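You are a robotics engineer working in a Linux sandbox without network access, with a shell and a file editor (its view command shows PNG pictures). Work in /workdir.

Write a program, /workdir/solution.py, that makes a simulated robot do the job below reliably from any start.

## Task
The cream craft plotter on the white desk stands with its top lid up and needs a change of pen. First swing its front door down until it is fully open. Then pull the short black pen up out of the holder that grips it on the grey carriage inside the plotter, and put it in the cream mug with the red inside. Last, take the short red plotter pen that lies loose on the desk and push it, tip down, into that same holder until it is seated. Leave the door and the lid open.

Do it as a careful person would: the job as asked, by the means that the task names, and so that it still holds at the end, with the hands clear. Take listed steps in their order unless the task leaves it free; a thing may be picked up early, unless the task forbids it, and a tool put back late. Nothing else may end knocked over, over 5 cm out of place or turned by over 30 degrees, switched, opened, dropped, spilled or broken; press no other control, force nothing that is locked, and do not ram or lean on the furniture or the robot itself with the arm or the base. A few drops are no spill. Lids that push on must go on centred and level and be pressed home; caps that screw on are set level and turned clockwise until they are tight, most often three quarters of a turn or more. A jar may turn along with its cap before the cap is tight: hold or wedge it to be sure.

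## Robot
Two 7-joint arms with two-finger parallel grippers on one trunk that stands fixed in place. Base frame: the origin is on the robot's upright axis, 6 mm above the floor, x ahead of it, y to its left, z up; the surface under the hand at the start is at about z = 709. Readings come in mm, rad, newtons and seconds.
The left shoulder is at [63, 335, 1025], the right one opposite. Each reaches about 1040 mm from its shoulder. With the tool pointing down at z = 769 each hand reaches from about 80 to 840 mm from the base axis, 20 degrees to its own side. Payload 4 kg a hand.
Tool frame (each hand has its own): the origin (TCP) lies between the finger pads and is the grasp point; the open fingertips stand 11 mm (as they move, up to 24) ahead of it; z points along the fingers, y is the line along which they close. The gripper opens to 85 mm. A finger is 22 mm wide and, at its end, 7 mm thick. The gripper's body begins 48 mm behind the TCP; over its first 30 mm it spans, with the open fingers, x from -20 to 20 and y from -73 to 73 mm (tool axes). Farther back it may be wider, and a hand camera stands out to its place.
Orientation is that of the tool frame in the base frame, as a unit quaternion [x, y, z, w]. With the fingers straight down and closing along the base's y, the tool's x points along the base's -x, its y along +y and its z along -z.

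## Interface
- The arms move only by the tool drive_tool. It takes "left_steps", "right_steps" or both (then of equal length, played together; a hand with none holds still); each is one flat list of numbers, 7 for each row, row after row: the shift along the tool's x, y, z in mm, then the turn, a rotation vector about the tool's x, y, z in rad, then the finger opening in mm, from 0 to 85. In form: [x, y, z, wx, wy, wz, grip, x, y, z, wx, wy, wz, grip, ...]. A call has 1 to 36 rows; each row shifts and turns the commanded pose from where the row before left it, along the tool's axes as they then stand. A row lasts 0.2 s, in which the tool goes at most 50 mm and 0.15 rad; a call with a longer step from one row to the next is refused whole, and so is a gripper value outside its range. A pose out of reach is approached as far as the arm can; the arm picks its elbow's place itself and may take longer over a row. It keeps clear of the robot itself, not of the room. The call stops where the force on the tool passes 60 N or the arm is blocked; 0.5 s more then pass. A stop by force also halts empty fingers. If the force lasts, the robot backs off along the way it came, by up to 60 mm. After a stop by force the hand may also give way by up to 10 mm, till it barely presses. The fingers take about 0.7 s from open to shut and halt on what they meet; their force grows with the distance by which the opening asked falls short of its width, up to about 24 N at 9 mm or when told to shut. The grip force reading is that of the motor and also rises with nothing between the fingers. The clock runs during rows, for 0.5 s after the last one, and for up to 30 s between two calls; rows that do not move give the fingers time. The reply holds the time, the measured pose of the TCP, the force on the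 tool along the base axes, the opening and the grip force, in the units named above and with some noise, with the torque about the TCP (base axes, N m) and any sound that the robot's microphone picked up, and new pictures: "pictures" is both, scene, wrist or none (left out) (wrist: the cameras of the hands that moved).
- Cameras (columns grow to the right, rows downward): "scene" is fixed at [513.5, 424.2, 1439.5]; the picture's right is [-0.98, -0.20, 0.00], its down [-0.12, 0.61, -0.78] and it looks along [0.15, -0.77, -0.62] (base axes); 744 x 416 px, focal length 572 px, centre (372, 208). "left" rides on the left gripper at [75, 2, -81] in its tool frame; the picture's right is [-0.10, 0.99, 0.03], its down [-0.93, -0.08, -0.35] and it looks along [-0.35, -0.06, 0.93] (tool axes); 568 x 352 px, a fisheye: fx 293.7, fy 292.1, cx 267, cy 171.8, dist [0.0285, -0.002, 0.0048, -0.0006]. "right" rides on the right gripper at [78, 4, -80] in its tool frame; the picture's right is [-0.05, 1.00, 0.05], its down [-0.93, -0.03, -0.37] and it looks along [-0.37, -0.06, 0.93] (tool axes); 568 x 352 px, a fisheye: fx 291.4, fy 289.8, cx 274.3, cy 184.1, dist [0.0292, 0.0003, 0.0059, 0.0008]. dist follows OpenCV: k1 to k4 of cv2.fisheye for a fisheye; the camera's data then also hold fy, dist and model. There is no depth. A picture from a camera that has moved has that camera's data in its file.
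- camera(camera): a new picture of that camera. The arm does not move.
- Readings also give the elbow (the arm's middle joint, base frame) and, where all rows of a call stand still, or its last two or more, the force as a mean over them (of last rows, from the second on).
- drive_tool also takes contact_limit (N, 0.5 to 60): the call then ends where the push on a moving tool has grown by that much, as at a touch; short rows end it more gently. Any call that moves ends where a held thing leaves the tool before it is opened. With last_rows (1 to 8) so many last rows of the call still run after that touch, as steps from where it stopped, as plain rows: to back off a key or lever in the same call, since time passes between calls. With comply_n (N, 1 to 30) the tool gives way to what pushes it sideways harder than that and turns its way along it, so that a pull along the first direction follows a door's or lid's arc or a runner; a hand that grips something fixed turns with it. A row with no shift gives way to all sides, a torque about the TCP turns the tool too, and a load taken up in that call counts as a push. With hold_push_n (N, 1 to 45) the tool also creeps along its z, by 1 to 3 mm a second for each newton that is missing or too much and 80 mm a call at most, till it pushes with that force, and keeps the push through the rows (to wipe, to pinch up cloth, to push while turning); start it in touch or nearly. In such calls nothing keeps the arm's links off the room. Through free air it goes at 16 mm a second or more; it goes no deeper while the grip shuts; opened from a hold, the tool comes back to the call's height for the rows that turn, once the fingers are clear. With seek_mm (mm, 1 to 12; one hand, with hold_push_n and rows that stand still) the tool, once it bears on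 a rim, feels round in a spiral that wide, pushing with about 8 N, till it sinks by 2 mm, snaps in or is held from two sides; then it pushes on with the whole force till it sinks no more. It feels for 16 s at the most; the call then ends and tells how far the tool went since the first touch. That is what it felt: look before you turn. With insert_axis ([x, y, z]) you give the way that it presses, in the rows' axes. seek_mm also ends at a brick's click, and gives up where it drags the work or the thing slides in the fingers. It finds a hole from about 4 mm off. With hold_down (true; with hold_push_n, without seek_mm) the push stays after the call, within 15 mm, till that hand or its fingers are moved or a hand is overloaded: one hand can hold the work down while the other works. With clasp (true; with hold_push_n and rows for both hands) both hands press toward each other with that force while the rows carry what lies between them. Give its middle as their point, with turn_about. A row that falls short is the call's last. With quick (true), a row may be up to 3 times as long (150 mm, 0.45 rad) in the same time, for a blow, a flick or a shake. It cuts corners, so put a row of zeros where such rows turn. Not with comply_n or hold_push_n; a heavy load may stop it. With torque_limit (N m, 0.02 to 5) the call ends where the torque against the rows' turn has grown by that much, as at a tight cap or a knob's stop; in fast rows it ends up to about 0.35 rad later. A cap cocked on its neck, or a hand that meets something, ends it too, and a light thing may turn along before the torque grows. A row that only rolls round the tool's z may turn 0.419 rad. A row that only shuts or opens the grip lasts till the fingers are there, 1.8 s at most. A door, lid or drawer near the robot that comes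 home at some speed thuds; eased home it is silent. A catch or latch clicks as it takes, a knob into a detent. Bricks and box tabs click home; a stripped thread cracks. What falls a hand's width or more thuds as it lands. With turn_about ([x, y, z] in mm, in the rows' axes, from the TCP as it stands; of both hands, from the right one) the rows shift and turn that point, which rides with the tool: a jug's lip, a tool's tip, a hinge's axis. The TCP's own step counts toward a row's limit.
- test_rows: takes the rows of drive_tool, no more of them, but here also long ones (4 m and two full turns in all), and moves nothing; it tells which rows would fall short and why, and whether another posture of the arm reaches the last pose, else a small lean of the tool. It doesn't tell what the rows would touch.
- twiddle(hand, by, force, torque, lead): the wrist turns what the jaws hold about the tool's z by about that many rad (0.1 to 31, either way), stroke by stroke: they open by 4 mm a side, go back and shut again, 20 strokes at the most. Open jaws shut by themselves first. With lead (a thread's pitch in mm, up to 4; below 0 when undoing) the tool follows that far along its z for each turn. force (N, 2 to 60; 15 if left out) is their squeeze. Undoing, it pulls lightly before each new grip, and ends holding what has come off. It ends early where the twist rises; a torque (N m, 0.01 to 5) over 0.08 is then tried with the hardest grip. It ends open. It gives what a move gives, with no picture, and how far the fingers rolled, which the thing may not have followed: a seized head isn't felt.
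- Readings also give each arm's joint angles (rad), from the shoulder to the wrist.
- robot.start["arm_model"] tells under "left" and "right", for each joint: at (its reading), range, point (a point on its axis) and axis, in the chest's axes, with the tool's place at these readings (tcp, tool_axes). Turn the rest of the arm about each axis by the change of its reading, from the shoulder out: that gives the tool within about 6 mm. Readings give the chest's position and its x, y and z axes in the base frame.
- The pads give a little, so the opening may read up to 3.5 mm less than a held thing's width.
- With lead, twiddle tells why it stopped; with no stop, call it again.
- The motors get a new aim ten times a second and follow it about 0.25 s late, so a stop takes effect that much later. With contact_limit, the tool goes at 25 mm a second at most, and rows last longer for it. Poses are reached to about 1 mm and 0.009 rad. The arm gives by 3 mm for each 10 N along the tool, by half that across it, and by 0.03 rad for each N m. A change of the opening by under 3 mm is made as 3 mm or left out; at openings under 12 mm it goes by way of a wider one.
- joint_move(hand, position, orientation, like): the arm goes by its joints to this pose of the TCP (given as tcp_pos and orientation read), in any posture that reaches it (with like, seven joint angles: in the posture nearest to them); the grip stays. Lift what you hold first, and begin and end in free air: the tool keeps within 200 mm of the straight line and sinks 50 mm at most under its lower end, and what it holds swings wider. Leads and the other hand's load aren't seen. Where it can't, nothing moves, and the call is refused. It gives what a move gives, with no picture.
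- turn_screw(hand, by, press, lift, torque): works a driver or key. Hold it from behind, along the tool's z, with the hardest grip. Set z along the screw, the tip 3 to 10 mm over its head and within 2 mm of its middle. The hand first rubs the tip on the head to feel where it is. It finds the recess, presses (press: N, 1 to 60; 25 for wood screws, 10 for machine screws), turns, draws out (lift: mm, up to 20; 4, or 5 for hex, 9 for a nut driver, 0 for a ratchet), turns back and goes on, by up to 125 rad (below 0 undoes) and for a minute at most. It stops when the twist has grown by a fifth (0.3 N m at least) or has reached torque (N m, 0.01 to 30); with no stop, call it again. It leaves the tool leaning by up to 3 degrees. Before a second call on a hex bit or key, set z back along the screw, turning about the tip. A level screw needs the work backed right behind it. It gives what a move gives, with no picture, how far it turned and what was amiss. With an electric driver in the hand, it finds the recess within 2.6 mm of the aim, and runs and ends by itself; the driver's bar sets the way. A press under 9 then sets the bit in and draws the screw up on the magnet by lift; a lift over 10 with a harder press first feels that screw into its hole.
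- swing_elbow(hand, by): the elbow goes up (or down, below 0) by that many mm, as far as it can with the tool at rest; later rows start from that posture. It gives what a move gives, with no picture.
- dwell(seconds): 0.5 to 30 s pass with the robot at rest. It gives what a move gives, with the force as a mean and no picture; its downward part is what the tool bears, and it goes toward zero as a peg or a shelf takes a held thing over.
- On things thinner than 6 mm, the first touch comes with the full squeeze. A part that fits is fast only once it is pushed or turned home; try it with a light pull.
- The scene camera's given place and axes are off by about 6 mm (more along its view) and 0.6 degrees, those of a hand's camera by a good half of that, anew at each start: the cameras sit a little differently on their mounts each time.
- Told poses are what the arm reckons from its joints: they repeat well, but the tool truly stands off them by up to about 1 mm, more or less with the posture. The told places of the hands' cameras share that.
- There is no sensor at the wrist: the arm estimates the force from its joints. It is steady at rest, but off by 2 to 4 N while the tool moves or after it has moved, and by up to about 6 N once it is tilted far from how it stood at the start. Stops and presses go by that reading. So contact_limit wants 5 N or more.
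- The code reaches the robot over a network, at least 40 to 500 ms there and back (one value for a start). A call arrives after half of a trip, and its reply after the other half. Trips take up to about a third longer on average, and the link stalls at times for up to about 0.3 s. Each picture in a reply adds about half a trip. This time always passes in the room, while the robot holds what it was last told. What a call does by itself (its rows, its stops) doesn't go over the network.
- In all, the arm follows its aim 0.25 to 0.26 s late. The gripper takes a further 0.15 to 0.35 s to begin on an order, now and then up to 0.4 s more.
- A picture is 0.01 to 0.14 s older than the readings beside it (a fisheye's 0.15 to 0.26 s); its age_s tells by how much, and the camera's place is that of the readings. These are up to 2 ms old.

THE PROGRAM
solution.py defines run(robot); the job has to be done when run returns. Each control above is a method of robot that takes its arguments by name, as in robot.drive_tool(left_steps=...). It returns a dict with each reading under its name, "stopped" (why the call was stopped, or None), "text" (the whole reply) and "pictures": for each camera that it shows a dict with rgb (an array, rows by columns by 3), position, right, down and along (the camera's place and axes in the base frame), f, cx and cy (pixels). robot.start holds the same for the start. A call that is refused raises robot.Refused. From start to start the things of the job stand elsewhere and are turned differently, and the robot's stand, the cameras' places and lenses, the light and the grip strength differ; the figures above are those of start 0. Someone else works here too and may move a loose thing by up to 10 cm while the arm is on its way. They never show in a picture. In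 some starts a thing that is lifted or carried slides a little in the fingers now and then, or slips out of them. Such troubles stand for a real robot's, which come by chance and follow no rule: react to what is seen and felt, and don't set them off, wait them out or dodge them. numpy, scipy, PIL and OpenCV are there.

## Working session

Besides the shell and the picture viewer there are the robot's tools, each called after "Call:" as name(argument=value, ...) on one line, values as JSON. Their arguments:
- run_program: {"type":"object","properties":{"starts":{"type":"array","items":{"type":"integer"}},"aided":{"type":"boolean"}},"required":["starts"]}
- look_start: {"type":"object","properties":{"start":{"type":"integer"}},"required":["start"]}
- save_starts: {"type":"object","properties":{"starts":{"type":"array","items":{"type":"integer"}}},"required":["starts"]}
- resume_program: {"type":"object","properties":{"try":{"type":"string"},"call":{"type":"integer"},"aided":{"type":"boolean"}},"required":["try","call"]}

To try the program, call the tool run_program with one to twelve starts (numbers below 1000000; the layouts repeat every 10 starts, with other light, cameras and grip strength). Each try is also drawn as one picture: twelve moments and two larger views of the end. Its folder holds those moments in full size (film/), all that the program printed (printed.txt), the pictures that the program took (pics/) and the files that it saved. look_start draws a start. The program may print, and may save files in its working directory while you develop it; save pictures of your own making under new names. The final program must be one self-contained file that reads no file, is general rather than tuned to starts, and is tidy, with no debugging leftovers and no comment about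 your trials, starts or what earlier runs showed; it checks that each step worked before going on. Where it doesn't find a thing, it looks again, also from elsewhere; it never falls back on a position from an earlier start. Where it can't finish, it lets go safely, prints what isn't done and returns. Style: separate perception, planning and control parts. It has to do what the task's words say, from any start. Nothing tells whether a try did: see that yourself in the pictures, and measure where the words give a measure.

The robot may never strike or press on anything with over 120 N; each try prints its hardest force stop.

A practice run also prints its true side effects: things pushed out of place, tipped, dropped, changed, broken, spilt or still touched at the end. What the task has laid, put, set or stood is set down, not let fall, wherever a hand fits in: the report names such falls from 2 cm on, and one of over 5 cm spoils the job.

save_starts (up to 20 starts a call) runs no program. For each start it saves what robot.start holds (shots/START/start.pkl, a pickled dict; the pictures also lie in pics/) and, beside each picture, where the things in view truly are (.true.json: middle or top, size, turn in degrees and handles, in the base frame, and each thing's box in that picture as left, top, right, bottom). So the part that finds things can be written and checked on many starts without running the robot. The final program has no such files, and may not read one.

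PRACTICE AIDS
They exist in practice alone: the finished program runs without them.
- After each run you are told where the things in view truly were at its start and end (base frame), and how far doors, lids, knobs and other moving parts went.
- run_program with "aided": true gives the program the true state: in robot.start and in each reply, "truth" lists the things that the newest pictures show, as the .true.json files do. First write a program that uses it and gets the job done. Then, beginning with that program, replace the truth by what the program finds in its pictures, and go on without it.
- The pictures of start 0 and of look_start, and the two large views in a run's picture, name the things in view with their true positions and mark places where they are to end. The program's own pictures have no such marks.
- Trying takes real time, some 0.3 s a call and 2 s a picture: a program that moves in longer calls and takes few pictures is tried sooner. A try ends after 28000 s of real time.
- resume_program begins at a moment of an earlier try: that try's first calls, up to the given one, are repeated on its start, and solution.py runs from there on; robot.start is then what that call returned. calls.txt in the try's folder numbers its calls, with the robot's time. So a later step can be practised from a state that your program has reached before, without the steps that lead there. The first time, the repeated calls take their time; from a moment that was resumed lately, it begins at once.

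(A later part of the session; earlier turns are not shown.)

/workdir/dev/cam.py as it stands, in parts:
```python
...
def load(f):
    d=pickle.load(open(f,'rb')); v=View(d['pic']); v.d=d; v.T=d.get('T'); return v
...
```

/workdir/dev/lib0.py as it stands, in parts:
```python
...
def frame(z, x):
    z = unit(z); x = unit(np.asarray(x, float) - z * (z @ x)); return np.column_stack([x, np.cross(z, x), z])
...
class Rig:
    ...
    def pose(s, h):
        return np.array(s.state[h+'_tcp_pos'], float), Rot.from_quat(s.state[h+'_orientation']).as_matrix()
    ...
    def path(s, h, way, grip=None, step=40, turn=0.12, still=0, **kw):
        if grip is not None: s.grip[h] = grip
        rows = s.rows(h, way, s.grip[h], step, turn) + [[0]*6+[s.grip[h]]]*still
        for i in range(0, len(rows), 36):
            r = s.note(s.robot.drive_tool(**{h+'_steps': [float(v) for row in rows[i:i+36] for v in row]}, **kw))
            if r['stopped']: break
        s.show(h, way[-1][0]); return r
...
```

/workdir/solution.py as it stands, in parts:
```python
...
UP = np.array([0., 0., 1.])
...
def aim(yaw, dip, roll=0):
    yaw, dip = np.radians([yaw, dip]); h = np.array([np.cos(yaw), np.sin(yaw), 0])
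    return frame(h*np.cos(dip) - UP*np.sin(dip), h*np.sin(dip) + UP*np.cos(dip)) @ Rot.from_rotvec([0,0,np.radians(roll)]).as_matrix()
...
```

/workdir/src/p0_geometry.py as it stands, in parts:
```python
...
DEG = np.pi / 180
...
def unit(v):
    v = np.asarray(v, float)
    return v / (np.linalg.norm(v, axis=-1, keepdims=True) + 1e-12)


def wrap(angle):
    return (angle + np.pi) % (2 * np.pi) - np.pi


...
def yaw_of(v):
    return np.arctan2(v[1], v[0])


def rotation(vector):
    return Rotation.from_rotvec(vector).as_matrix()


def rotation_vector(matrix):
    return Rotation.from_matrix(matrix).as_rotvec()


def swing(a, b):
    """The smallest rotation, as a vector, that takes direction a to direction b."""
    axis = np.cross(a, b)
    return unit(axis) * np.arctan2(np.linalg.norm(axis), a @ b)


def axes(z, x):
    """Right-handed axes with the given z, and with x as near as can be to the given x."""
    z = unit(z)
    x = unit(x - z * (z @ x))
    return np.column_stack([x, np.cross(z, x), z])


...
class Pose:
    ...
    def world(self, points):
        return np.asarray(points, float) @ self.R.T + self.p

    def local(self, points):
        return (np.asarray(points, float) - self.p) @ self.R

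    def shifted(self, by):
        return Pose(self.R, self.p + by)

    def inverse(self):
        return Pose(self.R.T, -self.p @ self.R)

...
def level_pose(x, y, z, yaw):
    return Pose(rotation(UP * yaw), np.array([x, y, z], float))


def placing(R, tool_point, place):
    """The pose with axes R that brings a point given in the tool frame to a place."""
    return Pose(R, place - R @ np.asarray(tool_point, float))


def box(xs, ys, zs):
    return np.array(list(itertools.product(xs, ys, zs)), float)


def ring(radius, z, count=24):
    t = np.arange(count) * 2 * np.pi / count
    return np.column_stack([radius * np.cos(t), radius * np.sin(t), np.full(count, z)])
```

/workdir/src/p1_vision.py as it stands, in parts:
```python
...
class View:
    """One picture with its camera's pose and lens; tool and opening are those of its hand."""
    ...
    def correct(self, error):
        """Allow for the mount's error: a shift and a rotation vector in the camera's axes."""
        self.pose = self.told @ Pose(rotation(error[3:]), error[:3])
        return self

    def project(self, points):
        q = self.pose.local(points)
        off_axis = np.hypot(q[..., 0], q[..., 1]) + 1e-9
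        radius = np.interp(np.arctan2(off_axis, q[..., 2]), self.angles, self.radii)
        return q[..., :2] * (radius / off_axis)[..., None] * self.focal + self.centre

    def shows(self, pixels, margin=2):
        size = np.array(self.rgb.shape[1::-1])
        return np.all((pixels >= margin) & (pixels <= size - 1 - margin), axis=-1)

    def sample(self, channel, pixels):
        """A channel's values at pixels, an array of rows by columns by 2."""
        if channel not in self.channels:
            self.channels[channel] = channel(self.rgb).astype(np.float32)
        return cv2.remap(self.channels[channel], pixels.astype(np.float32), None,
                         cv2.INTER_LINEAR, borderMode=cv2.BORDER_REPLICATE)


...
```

```bash
cd /workdir && cat >> src/p0_geometry.py <<'E'
def knuckle(opening):
    """The y and z, in the tool frame, of the joint that carries a finger."""
    y = opening / 2 + 7.5
    return y, np.sqrt(57.5**2 - (y - 13.2) ** 2) - 77.5


def finger_solids(opening):
    """The two pads and then their links, as convex solids in the tool frame."""
    y, z = knuckle(opening)

    def link(half_width, radius, *joints):
        return np.vstack([ring(radius, x, 8)[:, [2, 0, 1]] + [0, *joint]
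                          for x in (-half_width, half_width) for joint in joints])

    side = [box((-11, 11), (y - 7.5, y - 1), (z + 7, z + 44.5)),
            link(7.5, 2, (y + 2, z + 35), (y + 2, z), (y + 7, z)),
            link(7.5, 6, (y, z), (y + 18, z - 6.5)),
            link(19.5, 6, (y, z), (13.2, -77.5)),
            link(13.5, 6, (y + 18, z - 6.5), (57 + opening / 17, -64 - opening / 3.6))]
    return [solid * [1, sign, 1] for solid in side for sign in (1, -1)]


E
cat >> src/p1_vision.py <<'E'
def redness(rgb):
    """High on pure red, low on pink, orange, brown and everything pale."""
    r, g, b = np.moveaxis(rgb, -1, 0)
    return (r - np.maximum(g, b)) / (r + 20)


def red_excess(rgb):
    return (rgb[..., 0] - rgb[..., 1:].mean(-1)) / 150


def lightness(rgb):
    return np.sqrt(rgb.mean(-1) / 40)


class Cone:
    """The directions in which an eye sees a convex solid."""

    def __init__(self, eye, solid):
        self.eye = eye
        rays = unit(solid - eye)
        flat = rays @ axes(rays.mean(0), np.array([0.61, 0.7, 0.37]))
        flat = flat[:, :2] / np.maximum(flat[:, 2:], 0.02)
        self.first = cv2.convexHull((1000 * flat).astype(np.float32), returnPoints=False)[:, 0]
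        self.second = np.roll(self.first, -1)
        sides = np.cross(rays[self.second], rays[self.first])
        self.spans = np.arctan2(np.linalg.norm(sides, axis=1),
                                np.sum(rays[self.first] * rays[self.second], axis=1))
        self.outward = unit(sides)

    def covers(self, points, margin=0.0):
        return np.all(unit(points - self.eye) @ self.outward.T < margin, axis=-1)


def in_sight(view, points, hiders=(), margin=0.012):
    """Which points the view shows, clear of its own fingers and of the hiding solids."""
    hiders = list(hiders)
    if view.tool is not None:
        hiders += [view.tool.world(solid) for solid in finger_solids(view.opening)]
    seen = view.shows(view.project(points))
    for solid in hiders:
        seen &= ~Cone(view.pose.p, solid).covers(points, margin)
    return seen


@dataclass
class Model:
    """A thing as a union of convex solids that depends on some parameters, and its look."""
    solids: object        # parameters -> list of vertex arrays
    channel: object       # rgb -> the values in which the thing stands out
    contrast: float       # the least step at its outline, below 0 if it is the darker side
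    hiders: tuple = ()    # solids that may stand before it
    spacing: float = 3.0  # pixels between the points of its outline


class Outline:
    """Points along the outline of a model in one view, tied to the model's vertices."""

    def __init__(self, view, model, params):
        self.view, self.model = view, model
        solids = model.solids(params)
        vertices = np.vstack(solids)
        cones = [Cone(view.pose.p, solid) for solid in solids]
        parts, base = [], 0
        for solid, cone in zip(solids, cones):
            ends = np.cumsum(cone.spans)
            at = np.arange(0.001, ends[-1], model.spacing / view.focal[0])
            side = np.searchsorted(ends, at)
            share = (ends[side] - at) / (cone.spans[side] + 1e-12)
            mix = np.zeros((len(at), len(vertices)))
            mix[np.arange(len(at)), base + cone.first[side]] = share
            mix[np.arange(len(at)), base + cone.second[side]] = 1 - share
            outer = np.ones(len(at), bool)
            for other in cones:
                if other is not cone:
                    outer &= ~other.covers(mix @ vertices, 0.004)
            parts.append((mix[outer], cone.outward[side][outer]))
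            base += len(solid)
        mix, outward = (np.vstack(column) for column in zip(*parts))
        points = mix @ vertices
        seen = in_sight(view, points, model.hiders)
        self.mix, self.points = mix[seen], points[seen]
        self.normals = unit(view.project(self.points + outward[seen]) - view.project(self.points))
        self.share_in_sight = seen.sum() / max(len(seen), 1)

    def agreement(self, shifts, width):
        """For each shift of the model, the mean step across its outline, from -1 to 1."""
        pixels = self.view.project(self.points + shifts[:, None])
        inside, outside = (self.view.sample(self.model.channel, pixels + side * self.normals)
                           for side in (-width, width))
        step = np.tanh((inside - outside) / (4 * self.model.contrast))
        return np.mean(step * self.view.shows(pixels), axis=1)

    def snap(self, reach):
        """Find the best edge within reach pixels of each point, and how far to trust it."""
        blur = max(0.7, reach / 8)
        offsets = np.arange(-reach - 3, reach + 3.1, 0.5)
        pixels = self.view.project(self.points)
        across = pixels[:, None] + offsets[:, None] * self.normals[:, None]
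        along = (self.normals[:, ::-1] * [1, -1])[:, None]
        profile = np.mean([self.view.sample(self.model.channel, across + k * along)
                           for k in (-1, 0, 1)], axis=0)
        profile = cv2.GaussianBlur(profile, (0, 1), 2 * blur)
        step = -np.gradient(profile, 0.5, axis=1) * (2.5 + 2 * blur) / self.model.contrast
        peak = (step >= np.roll(step, 1, 1)) & (step > np.roll(step, -1, 1))
        nearness = np.exp(-((offsets / reach) ** 2)) * (abs(offsets) <= reach)
        merit = np.sqrt(np.maximum(step, 0)) * peak * nearness
        rows, best = np.arange(len(step)), np.clip(merit.argmax(1), 1, len(offsets) - 2)
        low, top, high = (step[rows, best + k] for k in (-1, 0, 1))
        fine = np.clip((high - low) / (2 * (2 * top - low - high) + 1e-9), -1, 1)
        self.edges = pixels + (offsets[best] + 0.5 * fine)[:, None] * self.normals
        self.trust = np.clip(top / 2, 0, 1) * (merit[rows, best] > 0)

    def misses(self, vertices):
        return np.sum((self.view.project(self.mix @ vertices) - self.edges) * self.normals, axis=1)


def outlines(views, model, params):
    found = [Outline(view, model, params) for view in views]
    return [outline for outline in found if len(outline.points) > 4]


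def search(views, model, params, shifts, width):
    """How well the model's outline agrees with the views, for each of the shifts."""
    scores = [outline.agreement(shifts, width) for outline in outlines(views, model, params)]
    return np.sum(scores, axis=0) / len(views) + np.zeros(len(shifts))


def fit(views, model, guess, spread, reaches=(8, 4, 2, 2), prior=None):
    """Move the parameters until the model's outline lies on the edges in the views.

    The spread tells how far each parameter may be from its prior value, which is the guess
    unless given. Returns the parameters and the share of the outline that lies on an edge.
    """
    prior = np.array(guess if prior is None else prior, float)
    spread = np.maximum(spread, 1e-6)
    scaled = (guess - prior) / spread

    def residuals(x):
        vertices = np.vstack(model.solids(prior + x * spread))
        miss = np.concatenate([outline.misses(vertices) for outline in found]) / tolerance
        return np.concatenate([trust * np.sign(miss) * np.sqrt(np.log1p(miss**2)), 2 * x])

    for reach in reaches:
        found = outlines(views, model, prior + scaled * spread)
        if not found:
            return prior + scaled * spread, 0.0
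        for outline in found:
            outline.snap(reach)
        trust, tolerance = np.concatenate([outline.trust for outline in found]), reach / 4
        scaled = least_squares(residuals, scaled, max_nfev=12, xtol=1e-4).x
    params = prior + scaled * spread
    vertices = np.vstack(model.solids(params))
    miss = np.concatenate([outline.misses(vertices) for outline in found])
    return params, float(np.mean((abs(miss) < 1.5) & (trust >= 0.5)))


def level_grid(centre, reach, step):
    """A level square of points round a centre, as rows by columns by 3."""
    x, y = np.meshgrid(*[np.arange(-reach, reach + step / 2, step)] * 2)
    return np.stack([x, y, np.zeros_like(x)], axis=-1) + centre


def patches(mask, least):
    """The connected parts of a mask that have at least so many cells, largest first."""
    count, labels, stats, _ = cv2.connectedComponentsWithStats(mask.astype(np.uint8))
    order = sorted(range(1, count), key=lambda i: -stats[i, cv2.CC_STAT_AREA])
    return [labels == i for i in order if stats[i, cv2.CC_STAT_AREA] >= least]


E
cat > src/p2_things.py <<'E'
# ======================================================================================
# Perception: the things of the job
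# ======================================================================================

MAT_THICKNESS = 2.0


@dataclass(frozen=True)
class Mat:
    """The cutting mat before the plotter. Its frame is on the desk, x pointing to the wall."""
    frame: Pose
    depth: float
    width: float

    @property
    def params(self):
        return np.array([*self.frame.p, yaw_of(self.frame.R[:, 0]), self.depth, self.width])


def mat_solids(params):
    depth, width = params[4:6]
    return [level_pose(*params[:4]).world(
        box((-depth / 2, depth / 2), (-width / 2, width / 2), (0, MAT_THICKNESS)))]


def find_mat(views):
    """Find the mat at the height at which the views agree best on where it is green."""
    best = (0.0, None, None)
    for height in np.arange(620.0, 801.0, 10.0):
        grid = level_grid(np.array([650.0, 100.0, height]), 640, 8.0)
        pixels = [view.project(grid) for view in views]
        votes = sum((view.sample(greenness, at) > 0.2) & view.shows(at)
                    for view, at in zip(views, pixels))
        for patch in patches(votes > 0, 400)[:1]:
            if votes[patch].mean() > best[0]:
                best = (votes[patch].mean(), grid[patch], height)
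    if best[1] is None:
        return None
    corners = cv2.boxPoints(cv2.minAreaRect(best[1][:, :2].astype(np.float32)))
    short, long = sorted((corners[1] - corners[0], corners[2] - corners[1]), key=np.linalg.norm)
    middle = corners.mean(0)
    guess = [*middle, best[2], yaw_of(short * np.sign(short @ middle)),
             np.linalg.norm(short), np.linalg.norm(long)]
    params, _ = fit(views, Model(mat_solids, greenness, 0.1, spacing=6), guess,
                    [40, 40, 30, 0.2, 40, 40], reaches=(24, 16, 12))
    plausible = 180 < params[4] < 370 and 1.1 * params[4] < params[5] < 540
    return Mat(level_pose(*params[:4]), *params[4:]) if plausible else None


E
cat > dev/common.py <<'E'
import sys,pickle,json,glob,time,os
for _f in sorted(glob.glob('/workdir/src/p*.py')): exec(compile(open(_f).read(),_f,'exec'))
np.set_printoptions(precision=2, suppress=True, linewidth=170)
def name(t):
    n=t['name']
    return n+('_up' if t['tilt']<30 else '_flat') if n=='plotter pen' else n
def shot(s):
    st=pickle.load(open(f'/workdir/shots/{s}/start.pkl','rb')); T={}
    for f in glob.glob(f'/workdir/shots/{s}/pics/*.true.json'):
        for t in json.load(open(f))['things']: T[name(t)]=t
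    V={c:View(p,*(() if c=='scene' else (Pose(Rotation.from_quat(st[c+'_orientation']).as_matrix(),np.array(st[c+'_tcp_pos'])),st[c+'_opening']))) for c,p in st['pictures'].items()}
    return st,V,T
SHOTS=sorted(int(os.path.basename(d)) for d in glob.glob('/workdir/shots/*'))
def draw(view,sets,k=2,crop=None,gamma=0.75):
    im=cv2.resize((255*(np.clip(view.rgb[:,:,::-1],0,255)/255.)**gamma).astype(np.uint8),None,fx=k,fy=k,interpolation=cv2.INTER_CUBIC)
    for pts,col in zip(sets,[(0,255,255),(255,0,255),(255,255,0),(0,255,0)]*5):
        for u in view.project(pts): cv2.circle(im,(int(((u[0]+.5)*k-.5)*16),int(((u[1]+.5)*k-.5)*16)),12,col,-1,cv2.LINE_AA,4)
    if crop is not None:
        if len(crop)==3:
            c=view.project(crop[0]); w,h=crop[1:]; x=int(np.clip(c[0]-w/2,0,view.rgb.shape[1]-w)); y=int(np.clip(c[1]-h/2,0,view.rgb.shape[0]-h)); crop=(x,y,x+w,y+h)
        im=im[int(crop[1]*k):int(crop[1]*k)+int((crop[3]-crop[1])*k),int(crop[0]*k):int(crop[0]*k)+int((crop[2]-crop[0])*k)]
    return im
def sheet(ims,cols,f='/workdir/dev/o.png'):
    h=max(i.shape[0] for i in ims); w=max(i.shape[1] for i in ims)
    ims=[cv2.copyMakeBorder(i,0,h-i.shape[0],0,w-i.shape[1],cv2.BORDER_CONSTANT) for i in ims]
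    while len(ims)%cols: ims.append(ims[0]*0)
    cv2.imwrite(f,np.vstack([np.hstack(ims[i:i+cols]) for i in range(0,len(ims),cols)]))
E
cat > dev/t.py <<'E'
from common import *
L={}
for s in SHOTS:
    L.setdefault(s%10,{}).update(shot(s)[2])
pickle.dump(L,open('layouts.pkl','wb'))
for s in sorted(SHOTS,key=lambda s:s%10):
    st,V,T=shot(s); t=time.time(); m=find_mat(list(V.values())); T=L[s%10]; D=T['plotter front door']
    if m is None: print(s,None); continue
    print(s,m.params[[0,1,2,4,5]].round(),'dz %.0f'%(m.params[2]-T['heart mug']['foot_top_z'][0]),'dyaw %.1f'%(m.params[3]/DEG-T['pen holder']['yaw']-90),'door',m.frame.local(D['centre']).round(),[T['grid craft mat'][k] for k in('centre','size')] if 'grid craft mat' in T and s<10 else '','%.1fs'%(time.time()-t))
print({n for T in L.values() for n in T})
E
cd dev; python3 t.py
```

```text
0 [690.  12. 703. 274. 407.] dz -6 dyaw -0.0 door [155. -22.  74.] [[688.0, 9.0, 710.0], [412.0, 276.0, 2.0]] 0.2s
10 [687.  11. 706. 272. 412.] dz -3 dyaw 0.6 door [157. -23.  71.]  0.2s
20 [694.  10. 703. 280. 416.] dz -6 dyaw 0.3 door [151. -21.  74.]  0.2s
999990 [687.   9. 699. 276. 404.] dz -10 dyaw 0.9 door [157. -21.  78.]  0.2s
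1 [658.  92. 677. 285. 398.] dz -8 dyaw 0.6 door [146. -29.  73.] [[652.0, 85.0, 686.0], [398.0, 275.0, 2.0]] 0.2s
11 [655.  83. 689. 274. 396.] dz 4 dyaw -0.4 door [149. -17.  61.]  0.2s
21 [650.  85. 684. 275. 396.] dz -1 dyaw 0.5 door [153. -20.  66.]  0.2s
999991 [650.  85. 677. 278. 399.] dz -8 dyaw 0.4 door [153. -20.  73.]  0.2s
2 [697. 189. 719. 293. 418.] dz -9 dyaw 0.7 door [153. -16.  78.]  0.2s
12 [681. 185. 738. 283. 406.] dz 10 dyaw 0.2 door [168. -23.  59.]  0.2s
22 [697. 191. 726. 289. 418.] dz -2 dyaw 0.8 door [152. -18.  71.]  0.2s
999992 [698. 192. 713. 293. 413.] dz -15 dyaw 0.7 door [151. -17.  84.]  0.2s
3 [640. 122. 719. 269. 423.] dz -3 dyaw 0.9 door [155. -22.  71.] [[637.0, 120.0, 723.0], [421.0, 268.0, 2.0]] 0.2s
13 [640. 120. 706. 273. 431.] dz -16 dyaw 0.8 door [155. -19.  84.]  0.2s
23 [633. 119. 729. 261. 416.] dz 7 dyaw 0.4 door [163. -18.  61.]  0.2s
999993 [634. 116. 724. 266. 418.] dz 2 dyaw 0.8 door [162. -16.  66.]  0.2s
4 [746.  98. 710. 273. 389.] dz 2 dyaw -0.3 door [153. -18.  66.] [[743.0, 98.0, 709.0], [394.0, 273.0, 2.0]] 0.2s
14 [747.  98. 702. 276. 398.] dz -6 dyaw 0.3 door [151. -20.  74.]  0.2s
24 [736.  95. 712. 260. 387.] dz 4 dyaw -0.6 door [162. -14.  64.]  0.2s
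999994 [731.  93. 719. 262. 392.] dz 11 dyaw 0.2 door [167. -14.  57.]  0.2s
5 [743. 175. 727. 261. 407.] dz 13 dyaw 0.3 door [167. -26.  55.] [[753.0, 171.0, 715.0], [415.0, 269.0, 2.0]] 0.2s
15 [756. 174. 710. 268. 415.] dz -4 dyaw 0.1 door [155. -22.  72.]  0.2s
25 [751. 172. 717. 267. 415.] dz 3 dyaw 0.1 door [160. -21.  65.]  0.2s
999995 [742. 169. 725. 260. 402.] dz 11 dyaw -0.5 door [169. -18.  57.]  0.2s
6 [737. 133. 713. 278. 440.] dz 5 dyaw 0.7 door [155. -11.  62.] [[730.0, 139.0, 709.0], [426.0, 279.0, 2.0]] 0.2s
16 [730. 143. 698. 281. 411.] dz -10 dyaw 0.3 door [154. -22.  77.]  0.2s
26 [736. 140. 698. 281. 434.] dz -10 dyaw 0.6 door [150. -17.  77.]  0.2s
999996 [726. 136. 713. 275. 425.] dz 5 dyaw 0.8 door [161. -22.  62.]  0.2s
7 [649. 189. 710. 271. 408.] dz 5 dyaw 0.2 door [158. -19.  62.] [[652.0, 190.0, 706.0], [408.0, 275.0, 2.0]] 0.2s
17 [651. 184. 708. 273. 406.] dz 3 dyaw 0.8 door [157. -16.  64.]  0.2s
27 [658. 192. 704. 276. 404.] dz -1 dyaw 0.6 door [149. -23.  68.]  0.2s
999997 [644. 184. 720. 268. 402.] dz 15 dyaw 0.5 door [164. -16.  52.]  0.2s
8 [682. 163. 709. 272. 412.] dz 1 dyaw 0.2 door [156. -21.  66.] [[683.0, 161.0, 709.0], [407.0, 276.0, 2.0]] 0.2s
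18 [682. 159. 705. 274. 408.] dz -3 dyaw 0.1 door [156. -18.  70.]  0.2s
28 [685. 157. 711. 276. 424.] dz 3 dyaw 0.6 door [153. -17.  64.]  0.1s
999998 [685. 157. 700. 274. 408.] dz -8 dyaw 0.1 door [153. -15.  75.]  0.1s
9 [686. 143. 727. 288. 406.] dz 0 dyaw 0.4 door [158. -23.  70.] [[683.0, 141.0, 728.0], [412.0, 290.0, 2.0]] 0.1s
19 [690. 141. 718. 291. 416.] dz -9 dyaw 0.0 door [154. -20.  79.]  0.1s
29 [681. 142. 732. 290. 418.] dz 5 dyaw 0.1 door [163. -21.  65.]  0.1s
999999 [679. 144. 729. 286. 409.] dz 2 dyaw 0.2 door [164. -23.  68.]  0.1s
{'glasses case flap', 'pen holder', 'plotter power key', 'sea postcard', 'spiral coloring book', 'charging cable plug', 'store flyer', 'mint box', 'tablet', 'glasses case', 'plotter pen_up', 'plotter lid', 'lamp head', 'plotter pen_flat', 'jar candle', 'receipt', 'padded floral pouch', 'headphone cord', 'heart mug', 'tablet cover', 'envelope', 'plotter heart key', 'headphones', 'plotter star key', 'weeding pick', 'sewing machine', 'tulip picture frame', 'candle lid', 'vinyl scraper card', 'headphone jack plug', 'grid craft mat', 'lamp neck', 'plotter front door', 'padded mailer', 'drawing pad', 'stiff dust cover', 'birthday coupon'}
```

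```bash
cd /workdir
cat > src/p3_planning.py <<'E'
# ======================================================================================
# Planning
# ======================================================================================

NEUTRAL = aim(0.0, 60 * DEG)


def untwisted(direction):
    """Tool axes that point along a direction, reached from the neutral ones with no roll."""
    return rotation(swing(NEUTRAL[:, 2], direction)) @ NEUTRAL


def twist_of(R):
    return yaw_of(untwisted(R[:, 2]).T @ R[:, 0])


class Arm:
    """What an arm can reach, and how its camera sits on the tool."""

    def __init__(self, model, chest, mount):
        points, tool_axes = np.array(model["point"]), np.array(model["tool_axes"]).T
        self.shoulder = chest.world(points[1])
        self.span = np.linalg.norm(points[3] - points[1]) + np.linalg.norm(points[5] - points[3])
        self.hand_length = np.linalg.norm(model["tcp"] - points[5])
        last_joint = model["at"][6] * np.sign(model["axis"][6] @ tool_axes[:, 2])
        self.mid_twist = wrap(twist_of(chest.R @ tool_axes) - last_joint)
        self.side = np.sign(self.shoulder[1])
        self.mount = mount

    def twist(self, R):
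        """The tool's roll from the middle of the wrist's range."""
        return wrap(twist_of(R) - self.mid_twist)

    def between(self, a, b, share):
        """A pose on the way from a to b, rolling round the side that the wrist allows."""
        direction = rotation(share * swing(a.R[:, 2], b.R[:, 2])) @ a.R[:, 2]
        roll = self.mid_twist + (1 - share) * self.twist(a.R) + share * self.twist(b.R)
        return Pose(untwisted(direction) @ rotation(UP * roll), a.p + share * (b.p - a.p))

    def looking(self, R, target, distance):
        """The pose with axes R from which the camera has the target in its middle."""
        return placing(R, self.mount.world([0, 0, distance]), target)


E
cat > src/p4_control.py <<'E'
# ======================================================================================
# Control
# ======================================================================================

MAX_ROWS = 36
MAX_TURN = 0.13
WIDE_OPEN = 85.0


class Rig:
    """The robot, with its newest readings and its two hands."""

    def __init__(self, robot):
        self.robot = robot
        self.readings = dict(robot.start)
        self.hands = [Hand(self, "left"), Hand(self, "right")]

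    def call(self, control, **arguments):
        reply = getattr(self.robot, control)(**arguments)
        self.readings.update(reply)
        return reply

    def look(self):
        return View(self.call("camera", camera="scene")["pictures"]["scene"])


class Hand:
    """The moves, the readings and the camera of one hand."""

    def __init__(self, rig, name):
        self.rig, self.name = rig, name
        self.grip = WIDE_OPEN
        self.mount_error = np.zeros(6)
        start = rig.readings
        chest = Pose(np.array(start["chest axes"]).T, np.array(start["chest position"]))
        mount = self.pose.inverse() @ View(start["pictures"][name]).pose
        self.arm = Arm(start["arm_model"][name], chest, mount)

    def reading(self, what):
        return self.rig.readings[f"{self.name}_{what}"]

    @property
    def pose(self):
        return Pose(Rotation.from_quat(self.reading("orientation")).as_matrix(),
                    np.array(self.reading("tcp_pos"), float))

    @property
    def opening(self):
        return float(self.reading("opening"))

    def look(self):
        picture = self.rig.call("camera", camera=self.name)["pictures"][self.name]
        return View(picture, self.pose, self.opening).correct(self.mount_error)

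    def rows(self, targets, speed):
        """Rows of drive_tool that lead through the target poses at so many mm a second."""
        poses = [self.pose]
        for target in targets:
            start = poses[-1]
            probes = [self.arm.between(start, target, share).R for share in np.linspace(0, 1, 7)]
            turn = 6 * max(np.linalg.norm(rotation_vector(a.T @ b))
                           for a, b in zip(probes, probes[1:]))
            count = int(max(np.linalg.norm(target.p - start.p) / (0.2 * speed), turn / MAX_TURN))
            poses += [self.arm.between(start, target, share)
                      for share in np.linspace(0, 1, count + 2)[1:]]
        return [[*a.local(b.p), *rotation_vector(a.R.T @ b.R), self.grip]
                for a, b in zip(poses, poses[1:])]

    def still_rows(self, count):
        return [[0, 0, 0, 0, 0, 0, self.grip]] * count

    def drive(self, rows, **options):
        """Play the rows; tell whether all of them ran."""
        for first in range(0, len(rows), MAX_ROWS):
            steps = [float(v) for row in rows[first:first + MAX_ROWS] for v in row]
            if self.rig.call("drive_tool", **{f"{self.name}_steps": steps}, **options)["stopped"]:
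                return False
        return True

    def move(self, *targets, speed=180.0):
        self.drive(self.rows(targets, speed) + self.still_rows(1))

    def set_jaws(self, opening):
        self.grip = opening
        self.drive(self.still_rows(3))


E
cat > dev/hooks.py <<'E'


# ---- dev hooks ----
import pickle as _pk
np.set_printoptions(precision=2, suppress=True, linewidth=170)
TRUTH = {}; PENS = []; TAG = ['x']; _N = [0]
def _note(r):
    PENS[:] = [t for t in r.get('truth') or [] if t['name'] == 'plotter pen'] or PENS
    for t in r.get('truth') or []:
        TRUTH[t['name'] + (('_up' if t['tilt'] < 30 else '_flat') if t['name'] == 'plotter pen' else '')] = t
_KNOWN = ('time_s','tcp_pos','orientation','contact_force','ft_torque','opening','grip_force','joint angles','elbow','chest position','chest axes','mean force')
_call = Rig.call
def _logged(self, control, **kw):
    import sys
    if not _N[0]:
        _N[0] = 1; _note(self.robot.start); _pk.dump(dict(self.robot.start), open('start.pkl', 'wb'))
    r = _call(self, control, **kw); _note(r); s = self.readings
    f = sys._getframe(1); names = []
    while f is not None and f.f_code.co_name != 'run':
        if f.f_code.co_name not in ('drive', 'look', '<listcomp>', '<genexpr>'): names.append(f.f_code.co_name)
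        f = f.f_back
    if control == 'camera':
        c = kw['camera']; h = [h for h in self.hands if h.name == c]
        tag = TAG[0] if TAG[0] != 'x' else '-'.join(names[:2][::-1])
        _pk.dump({'pic': r['pictures'][c], 'cam': c, 'state': {k: v for k, v in s.items() if k not in ('pictures', 'arm_model', 'truth')}, 'T': dict(TRUTH), 'pens': list(PENS), 'err': h[0].mount_error if h else None}, open(f'v{_N[0]:03d}_{tag}.pkl', 'wb'))
        print(f'  #{_N[0]} pic {c} {tag}')
    elif control != 'test_rows':
        h = kw.get('hand') or ('left' if 'left_steps' in kw else 'right')
        extra = [l for l in r['text'].split('\n') if 'joints allow' not in l and l.split(':')[0].replace('left_', '').replace('right_', '') not in _KNOWN]
        print(f"  #{_N[0]} t={s['time_s']:.0f} {h[0]} {'<'.join(names[:3])} p={s[h+'_tcp_pos']} F={s[h+'_contact_force']} o={s[h+'_opening']} ez={s[h+'_elbow'][2]:.0f} q={np.round(s[h+'_joint angles'],1).tolist()}", *['!! ' + e for e in extra])
    _N[0] += 1
    return r
Rig.call = _logged
E
cat > dev/build.sh <<'E'
#!/bin/bash
cd /workdir; cat src/p*.py "$@" > solution.py; python3 -m py_compile solution.py; wc -l solution.py
E
chmod +x dev/build.sh
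cat > dev/collect.py <<'E'
def run(robot):
    rig = Rig(robot); L, Rh = rig.hands; _note(robot.start); st = robot.start
    mat = find_mat([View(st['pictures']['scene'])] + [View(st['pictures'][h.name], h.pose, h.opening) for h in rig.hands])
    yaw = mat.params[3]; T = TRUTH
    def see(h, tag, target, dyaw, dip, roll, dist):
        P = h.arm.looking(aim(yaw + dyaw*DEG, dip*DEG, roll*DEG), np.array(target, float), dist)
        d = np.linalg.norm(P.world([0, 0, -h.arm.hand_length]) - h.arm.shoulder)
        if d > h.arm.span - 8: print('skip', tag, d); return
        h.move(P); TAG[0] = tag; h.look(); print(tag, 'reach %.0f' % d, 'err', h.pose.p - P.p, rotation_vector(P.R.T @ h.pose.R)/DEG)
    Rh.move(Pose(Rh.pose.R, np.array([300, -520, 1130.])))
    for v in [((0,0,0),0,75,170,340), ((0,0,0),0,75,90,380), ((20,0,0),0,62,0,340), ((130,-20,40),10,40,0,400), ((130,-20,50),-15,18,0,370)]:
        see(L, 'survey', mat.frame.world(v[0]), *v[1:])
    D = T['plotter front door']; a = -unit(D['axis']); n = np.cross(a, UP); P = np.array(D['pivot']); top = 2*(D['centre'][2]-P[2]); yaw = yaw_of(n)
    see(L, 'plotter', P + 50*n + 90*UP, 0, 25, 0, 300)
    R = aim(yaw - 8*DEG, 50*DEG); c = [-11, 0, 24]; L.grip = 0
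    L.move(placing(R, c, P + 30*n + (top+40)*UP))
    L.move(placing(R, c, P + 30*n + (top-20)*UP), *[placing(R, c, P + (top-20)*(UP*np.cos(t) - n*np.sin(t)) + 6*(n*np.cos(t) + UP*np.sin(t))) for t in np.arange(0,76,15)*DEG], speed=40)
    L.grip = 85; L.move(L.pose.shifted(80*UP))
    see(L, 'open', P + 30*UP, 0, 30, 0, 320)
    pen = np.array(T['plotter pen_up']['centre'])
    for v in [(0,25,0,250), (-30,25,0,190), (-5,10,0,170), (-12,32,0,170)]: see(L, 'pen', pen, *v)
    L.move(L.pose.shifted(80*UP - 100*n))
    mug = np.array(T['heart mug']['centre']); red = np.array(T['plotter pen_flat']['centre'])
    h = L
    if yaw > 25*DEG:
        L.move(Pose(aim(0, 70*DEG), np.array([420, 400, 1100.]))); h = Rh
        yaw -= 30*DEG
    see(h, 'mug', mug + 45*UP, -35, 35, 0, 330); see(h, 'mug', mug + 45*UP, -20, 55, 0, 240)
    see(h, 'red', red, 0, 70, 0, 300)
    if h is Rh: yaw += 30*DEG
    see(h, 'red', red, 90, 105, 0, 260); see(h, 'red', red, 90, 110, 0, 180)
    rows = h.rows([Pose(h.pose.R, h.pose.p + [500, 0, 100])], 200)
    print(robot.test_rows(**{h.name + '_steps': [float(v) for r in rows for v in r]}))
    print(robot.test_rows(**{h.name + '_steps': [0.,0,-10,0,0,0,85]}))
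E
dev/build.sh dev/hooks.py dev/collect.py
```

```text
598 solution.py
```

Call:
run_program(starts=[0,1,2,4,5,6,7,8], aided=true)

```text
start 0: the program ran to its end; ended at 60 s after 37 calls; force stops 0; side effects: none; picture: runs/007_start0/film.png
truly, at the start (base frame, mm): plotter front door middle [842.0, -26.0, 777.0], turned to 0.0 degrees (shut 0.0, open 88.0); plotter pen middle [889.0, -161.0, 779.0], turned -96.0 degrees; heart mug middle [592.0, -292.0, 757.0], turned 173.0 degrees; plotter pen middle [452.0, -326.0, 717.0], turned -10.0 degrees; pen holder top [889.0, -161.0, 738.0], turned -96.0 degrees; headphone cord middle [519.0, -466.0, 720.0]; store flyer middle [342.0, -419.0, 709.0], its own corners [[367.0, -341.0, 709.0], [261.0, -437.0, 709.0], [316.0, -497.0, 709.0], [422.0, -401.0, 709.0]], 100% lying open; birthday coupon middle [365.0, -450.0, 710.0], its own corners [[370.0, -387.0, 710.0], [306.0, -473.0, 710.0], [360.0, -512.0, 709.0], [424.0, -427.0, 709.0]], 100% lying open; receipt middle [343.0, -447.0, 710.0], its own corners [[348.0, -391.0, 710.0], [293.0, -474.0, 710.0], [337.0, -503.0, 709.0], [393.0, -420.0, 709.0]], 100% lying open; headphones middle [525.0, -545.0, 729.0], turned 28.0 degrees
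truly, at the end (base frame, mm): plotter front door middle [793.0, -21.0, 730.0], turned to 88.0 degrees (shut 0.0, open 88.0); plotter pen middle [889.0, -161.0, 779.0], turned -96.0 degrees; heart mug middle [592.0, -292.0, 757.0], turned 173.0 degrees; plotter pen middle [452.0, -326.0, 717.0], turned -10.0 degrees; pen holder top [889.0, -161.0, 738.0], turned -96.0 degrees; headphone cord middle [519.0, -466.0, 720.0]; store flyer middle [342.0, -419.0, 709.0], its own corners [[367.0, -341.0, 709.0], [261.0, -437.0, 709.0], [316.0, -497.0, 709.0], [422.0, -401.0, 709.0]], 100% lying open; birthday coupon middle [365.0, -450.0, 710.0], its own corners [[370.0, -387.0, 710.0], [306.0, -473.0, 710.0], [360.0, -512.0, 709.0], [424.0, -427.0, 709.0]], 100% lying open; receipt middle [343.0, -447.0, 710.0], its own corners [[348.0, -391.0, 710.0], [293.0, -474.0, 710.0], [337.0, -503.0, 709.0], [393.0, -420.0, 709.0]], 100% lying open; headphones middle [525.0, -545.0, 729.0], turned 28.0 degrees; glasses case flap middle [368.0, -573.0, 749.0], turned to -0.0 degrees (shut 0.0, open 140.0); glasses case middle [370.0, -567.0, 729.0], turned -106.0 degrees; mint box middle [480.0, -592.0, 715.0], turned -62.0 degrees; sea postcard middle [666.0, -514.0, 709.0], turned -88.0 degrees; note card box middle [388.0, -505.0, 534.0], turned -65.0 degrees; candle lid middle [558.0, -640.0, 785.0], turned -158.0 degrees
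truly, parts that move: plotter front door turns from 0 (shut) to 88 (open) degrees: 0 at the start, 0 to 88 on the way, 88 at the end; glasses case flap turns from 0 (shut) to 140 (open) degrees: -0 at the start, -0 to -0 on the way, -0 at the end; plotter power key slides from 0 (shut) to 2 (open) mm: -0 at the start, -0 to -0 on the way, -0 at the end; tablet cover turns from 0 (shut) to 150 (open) degrees: -0 at the start, -0 to -0 on the way, -0 at the end; plotter heart key slides from 0 (shut) to 2 (open) mm: -0 at the start, -0 to -0 on the way, -0 at the end; plotter pen holder slides from 0 (shut) to 9 (open) mm: -0 at the start, -0 to -0 on the way, -0 at the end; plotter lid turns from 0 (shut) to 92 (open) degrees: 92 at the start, 92 to 92 on the way, 92 at the end; plotter slider slides from -33 (shut) to 33 (open) mm: 0 at the start, 0 to 0 on the way, -0 at the end
lt': 0, 'foot_top_z': [709.0, 805.0]}, {'name': 'plotter pen', 'centre': [452.0, -326.0, 717.0], 'size': [17.0, 17.0, 82.0], 'yaw': -10.0, 'tilt': 95, 'foot_top_z': [702.0, 731.0]}, {'name': 'pen holder', 'top': [889.0, -161.0, 738.0], 'size': [12.0, 12.0], 'yaw': -96.0}, {'name': 'headphone cord', 'centre': [519.0, -466.0, 720.0], 'corners': [[618.0, -460.0, 731.0], [445.0, -390.0, 717.0], [438.0, -500.0, 733.0], [538.0, -541.0, 711.0]], 'top_z': 738.0}, {'name': 'store flyer', 'centre': [342.0, -419.0, 709.0], 'corners': [[422.0, -401.0, 709.0], [367.0, -341.0, 709.0], [261.0, -437.0, 709.0], [316.0, -497.0, 709.0]], 'top_z': 710.0, 'own_corners': [[367.0, -341.0, 709.0], [261.0, -437.0, 709.0], [316.0, -497.0, 709.0], [422.0, -401.0, 709.0]], 'lies_open': 1.0}, {'name': 'birthday coupon', 'centre': [365.0, -450.0, 710.0], 'corners': [[424.0, -427.0, 709.0], [370.0, -387.0, 710.0], [306.0, -473.0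, 710.0], [360.0, -512.0, 709.0]], 'top_z': 711.0, 'own_corners': [[370.0, -387.0, 710.0], [306.0, -473.0, 710.0], [360.0, -512.0, 709.0], [424.0, -427.0, 709.0]], 'lies_open': 1.0}, {'name': 'receipt', 'centre': [343.0, -447.0, 710.0], 'corners': [[393.0, -420.0, 709.0], [348.0, -391.0, 710.0], [293.0, -474.0, 710.0], [337.0, -503.0, 709.0]], 'top_z': 710.0, 'own_corners': [[348.0, -391.0, 710.0], [293.0, -474.0, 710.0], [337.0, -503.0, 709.0], [393.0, -420.0, 709.0]], 'lies_open': 1.0}, {'name': 'headphones', 'centre': [525.0, -545.0, 729.0], 'size': [154.0, 97.0, 27.0], 'yaw': 28.0, 'tilt': 175, 'foot_top_z': [709.0, 749.0]}, {'name': 'glasses case flap', 'centre': [368.0, -573.0, 749.0], 'handles': [[375.0, -549.0, 739.0]], 'moves': 'turns', 'axis': [0.96, -0.28, 0.0], 'pivot': [361.0, -598.0, 749.0], 'now': -0.0, 'shut_open': [0.0, 140.0]}, {'name': 'glasses case', 'centre': [370.0, -567.0, 729.0], 'size': [83.0, 138.0, 41.0], 'yaw': -106.0, 'tilt': 0, 'foot_top_z': [709.0, 750.0]}, {'name': 'mint box', 'centre': [480.0, -592.0, 715.0], 'size': [49.0, 29.0, 11.0], 'yaw': -62.0, 'tilt': 0, 'foot_top_z': [709.0, 720.0]}, {'name': 'sea postcard', 'centre': [666.0, -514.0, 709.0], 'size': [95.0, 71.0, 1.0], 'yaw': -88.0, 'tilt': 0, 'foot_top_z': [709.0, 709.0]}, {'name': 'note card box', 'centre': [388.0, -505.0, 534.0], 'size': [162.0, 110.0, 33.0], 'yaw': -65.0, 'tilt': 0, 'foot_top_z': [518.0, 551.0]}, {'name': 'candle lid', 'centre': [558.0, -640.0, 785.0], 'size': [69.0, 69.0, 13.0], 'yaw': -158.0, 'tilt': 0, 'foot_top_z': [779.0, 792.0]}], 'pictures': {}}

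start 1: the program ran to its end; ended at 51 s after 39 calls; force stops 0; side effects: none; picture: runs/007_start1/film.png
truly, at the start (base frame, mm): plotter front door middle [802.0, 55.0, 750.0], turned to 0.0 degrees (shut 0.0, open 88.0); plotter pen middle [851.0, -74.0, 752.0], turned -94.0 degrees; heart mug middle [549.0, -197.0, 733.0], turned -5.0 degrees; plotter pen middle [416.0, -311.0, 692.0], turned -15.0 degrees; pen holder top [851.0, -74.0, 712.0], turned -94.0 degrees; grid craft mat middle [652.0, 85.0, 686.0], turned -94.0 degrees; tablet cover middle [678.0, 403.0, 695.0], turned to -0.0 degrees (shut 0.0, open 150.0); vinyl scraper card middle [883.0, 259.0, 789.0], turned -101.0 degrees; weeding pick middle [898.0, 239.0, 805.0], turned -109.0 degrees; plotter lid middle [929.0, 46.0, 870.0], turned to 92.0 degrees (shut 0.0, open 92.0); tablet middle [678.0, 403.0, 689.0], turned -99.0 degrees; lamp head middle [841.0, -257.0, 1162.0], turned to 0.0 degrees (shut -20.0, open 35.0); headphone cord middle [459.0, -342.0, 687.0]; plotter power key middle [815.0, -137.0, 811.0], slid to -0.0 (shut 0.0, open 2.0); store flyer middle [328.0, -339.0, 685.0], its own corners [[351.0, -263.0, 685.0], [251.0, -359.0, 685.0], [305.0, -416.0, 685.0], [405.0, -320.0, 685.0]], 100% lying open; birthday coupon middle [352.0, -368.0, 686.0], its own corners [[357.0, -307.0, 685.0], [295.0, -390.0, 686.0], [346.0, -429.0, 685.0], [409.0, -346.0, 685.0]], 100% lying open
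truly, at the end (base frame, mm): plotter front door middle [755.0, 59.0, 705.0], turned to 88.0 degrees (shut 0.0, open 88.0); plotter pen middle [851.0, -74.0, 752.0], turned -94.0 degrees; heart mug middle [549.0, -197.0, 733.0], turned -5.0 degrees; plotter pen middle [416.0, -311.0, 692.0], turned -15.0 degrees; pen holder top [851.0, -74.0, 712.0], turned -94.0 degrees; headphone cord middle [459.0, -342.0, 687.0]; store flyer middle [328.0, -339.0, 685.0], its own corners [[351.0, -263.0, 685.0], [251.0, -359.0, 685.0], [305.0, -416.0, 685.0], [405.0, -320.0, 685.0]], 100% lying open; birthday coupon middle [352.0, -368.0, 686.0], its own corners [[357.0, -307.0, 685.0], [295.0, -390.0, 686.0], [346.0, -429.0, 685.0], [409.0, -346.0, 685.0]], 100% lying open; receipt middle [330.0, -366.0, 686.0], its own corners [[334.0, -312.0, 686.0], [282.0, -394.0, 685.0], [326.0, -421.0, 685.0], [377.0, -339.0, 685.0]], 100% lying open; headphone jack plug middle [482.0, -426.0, 688.0], turned -99.0 degrees; headphones middle [573.0, -375.0, 698.0], turned -98.0 degrees; glasses case flap middle [367.0, -483.0, 725.0], turned to -0.0 degrees (shut 0.0, open 140.0); glasses case middle [368.0, -476.0, 705.0], turned -100.0 degrees; mint box middle [468.0, -504.0, 690.0], turned -66.0 degrees; postcard box middle [334.0, -388.0, 544.0], turned -85.0 degrees; sea postcard middle [645.0, -422.0, 685.0], turned -86.0 degrees
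truly, parts that move: plotter front door turns from 0 (shut) to 88 (open) degrees: 0 at the start, 0 to 88 on the way, 88 at the end; tablet cover turns from 0 (shut) to 150 (open) degrees: -0 at the start, -0 to -0 on the way, -0 at the end; plotter lid turns from 0 (shut) to 92 (open) degrees: 92 at the start, 92 to 92 on the way, 92 at the end; lamp head turns from -20 (shut) to 35 (open) degrees: 0 at the start, 0 to 0 on the way, 0 at the end; plotter power key slides from 0 (shut) to 2 (open) mm: -0 at the start, -0 to -0 on the way, -0 at the end; glasses case flap turns from 0 (shut) to 140 (open) degrees: -0 at the start, -0 to -0 on the way, -0 at the end; plotter heart key slides from 0 (shut) to 2 (open) mm: -0 at the start, -0 to -0 on the way, -0 at the end; plotter pen holder slides from 0 (shut) to 8 (open) mm: -0 at the start, -0 to -0 on the way, -0 at the end
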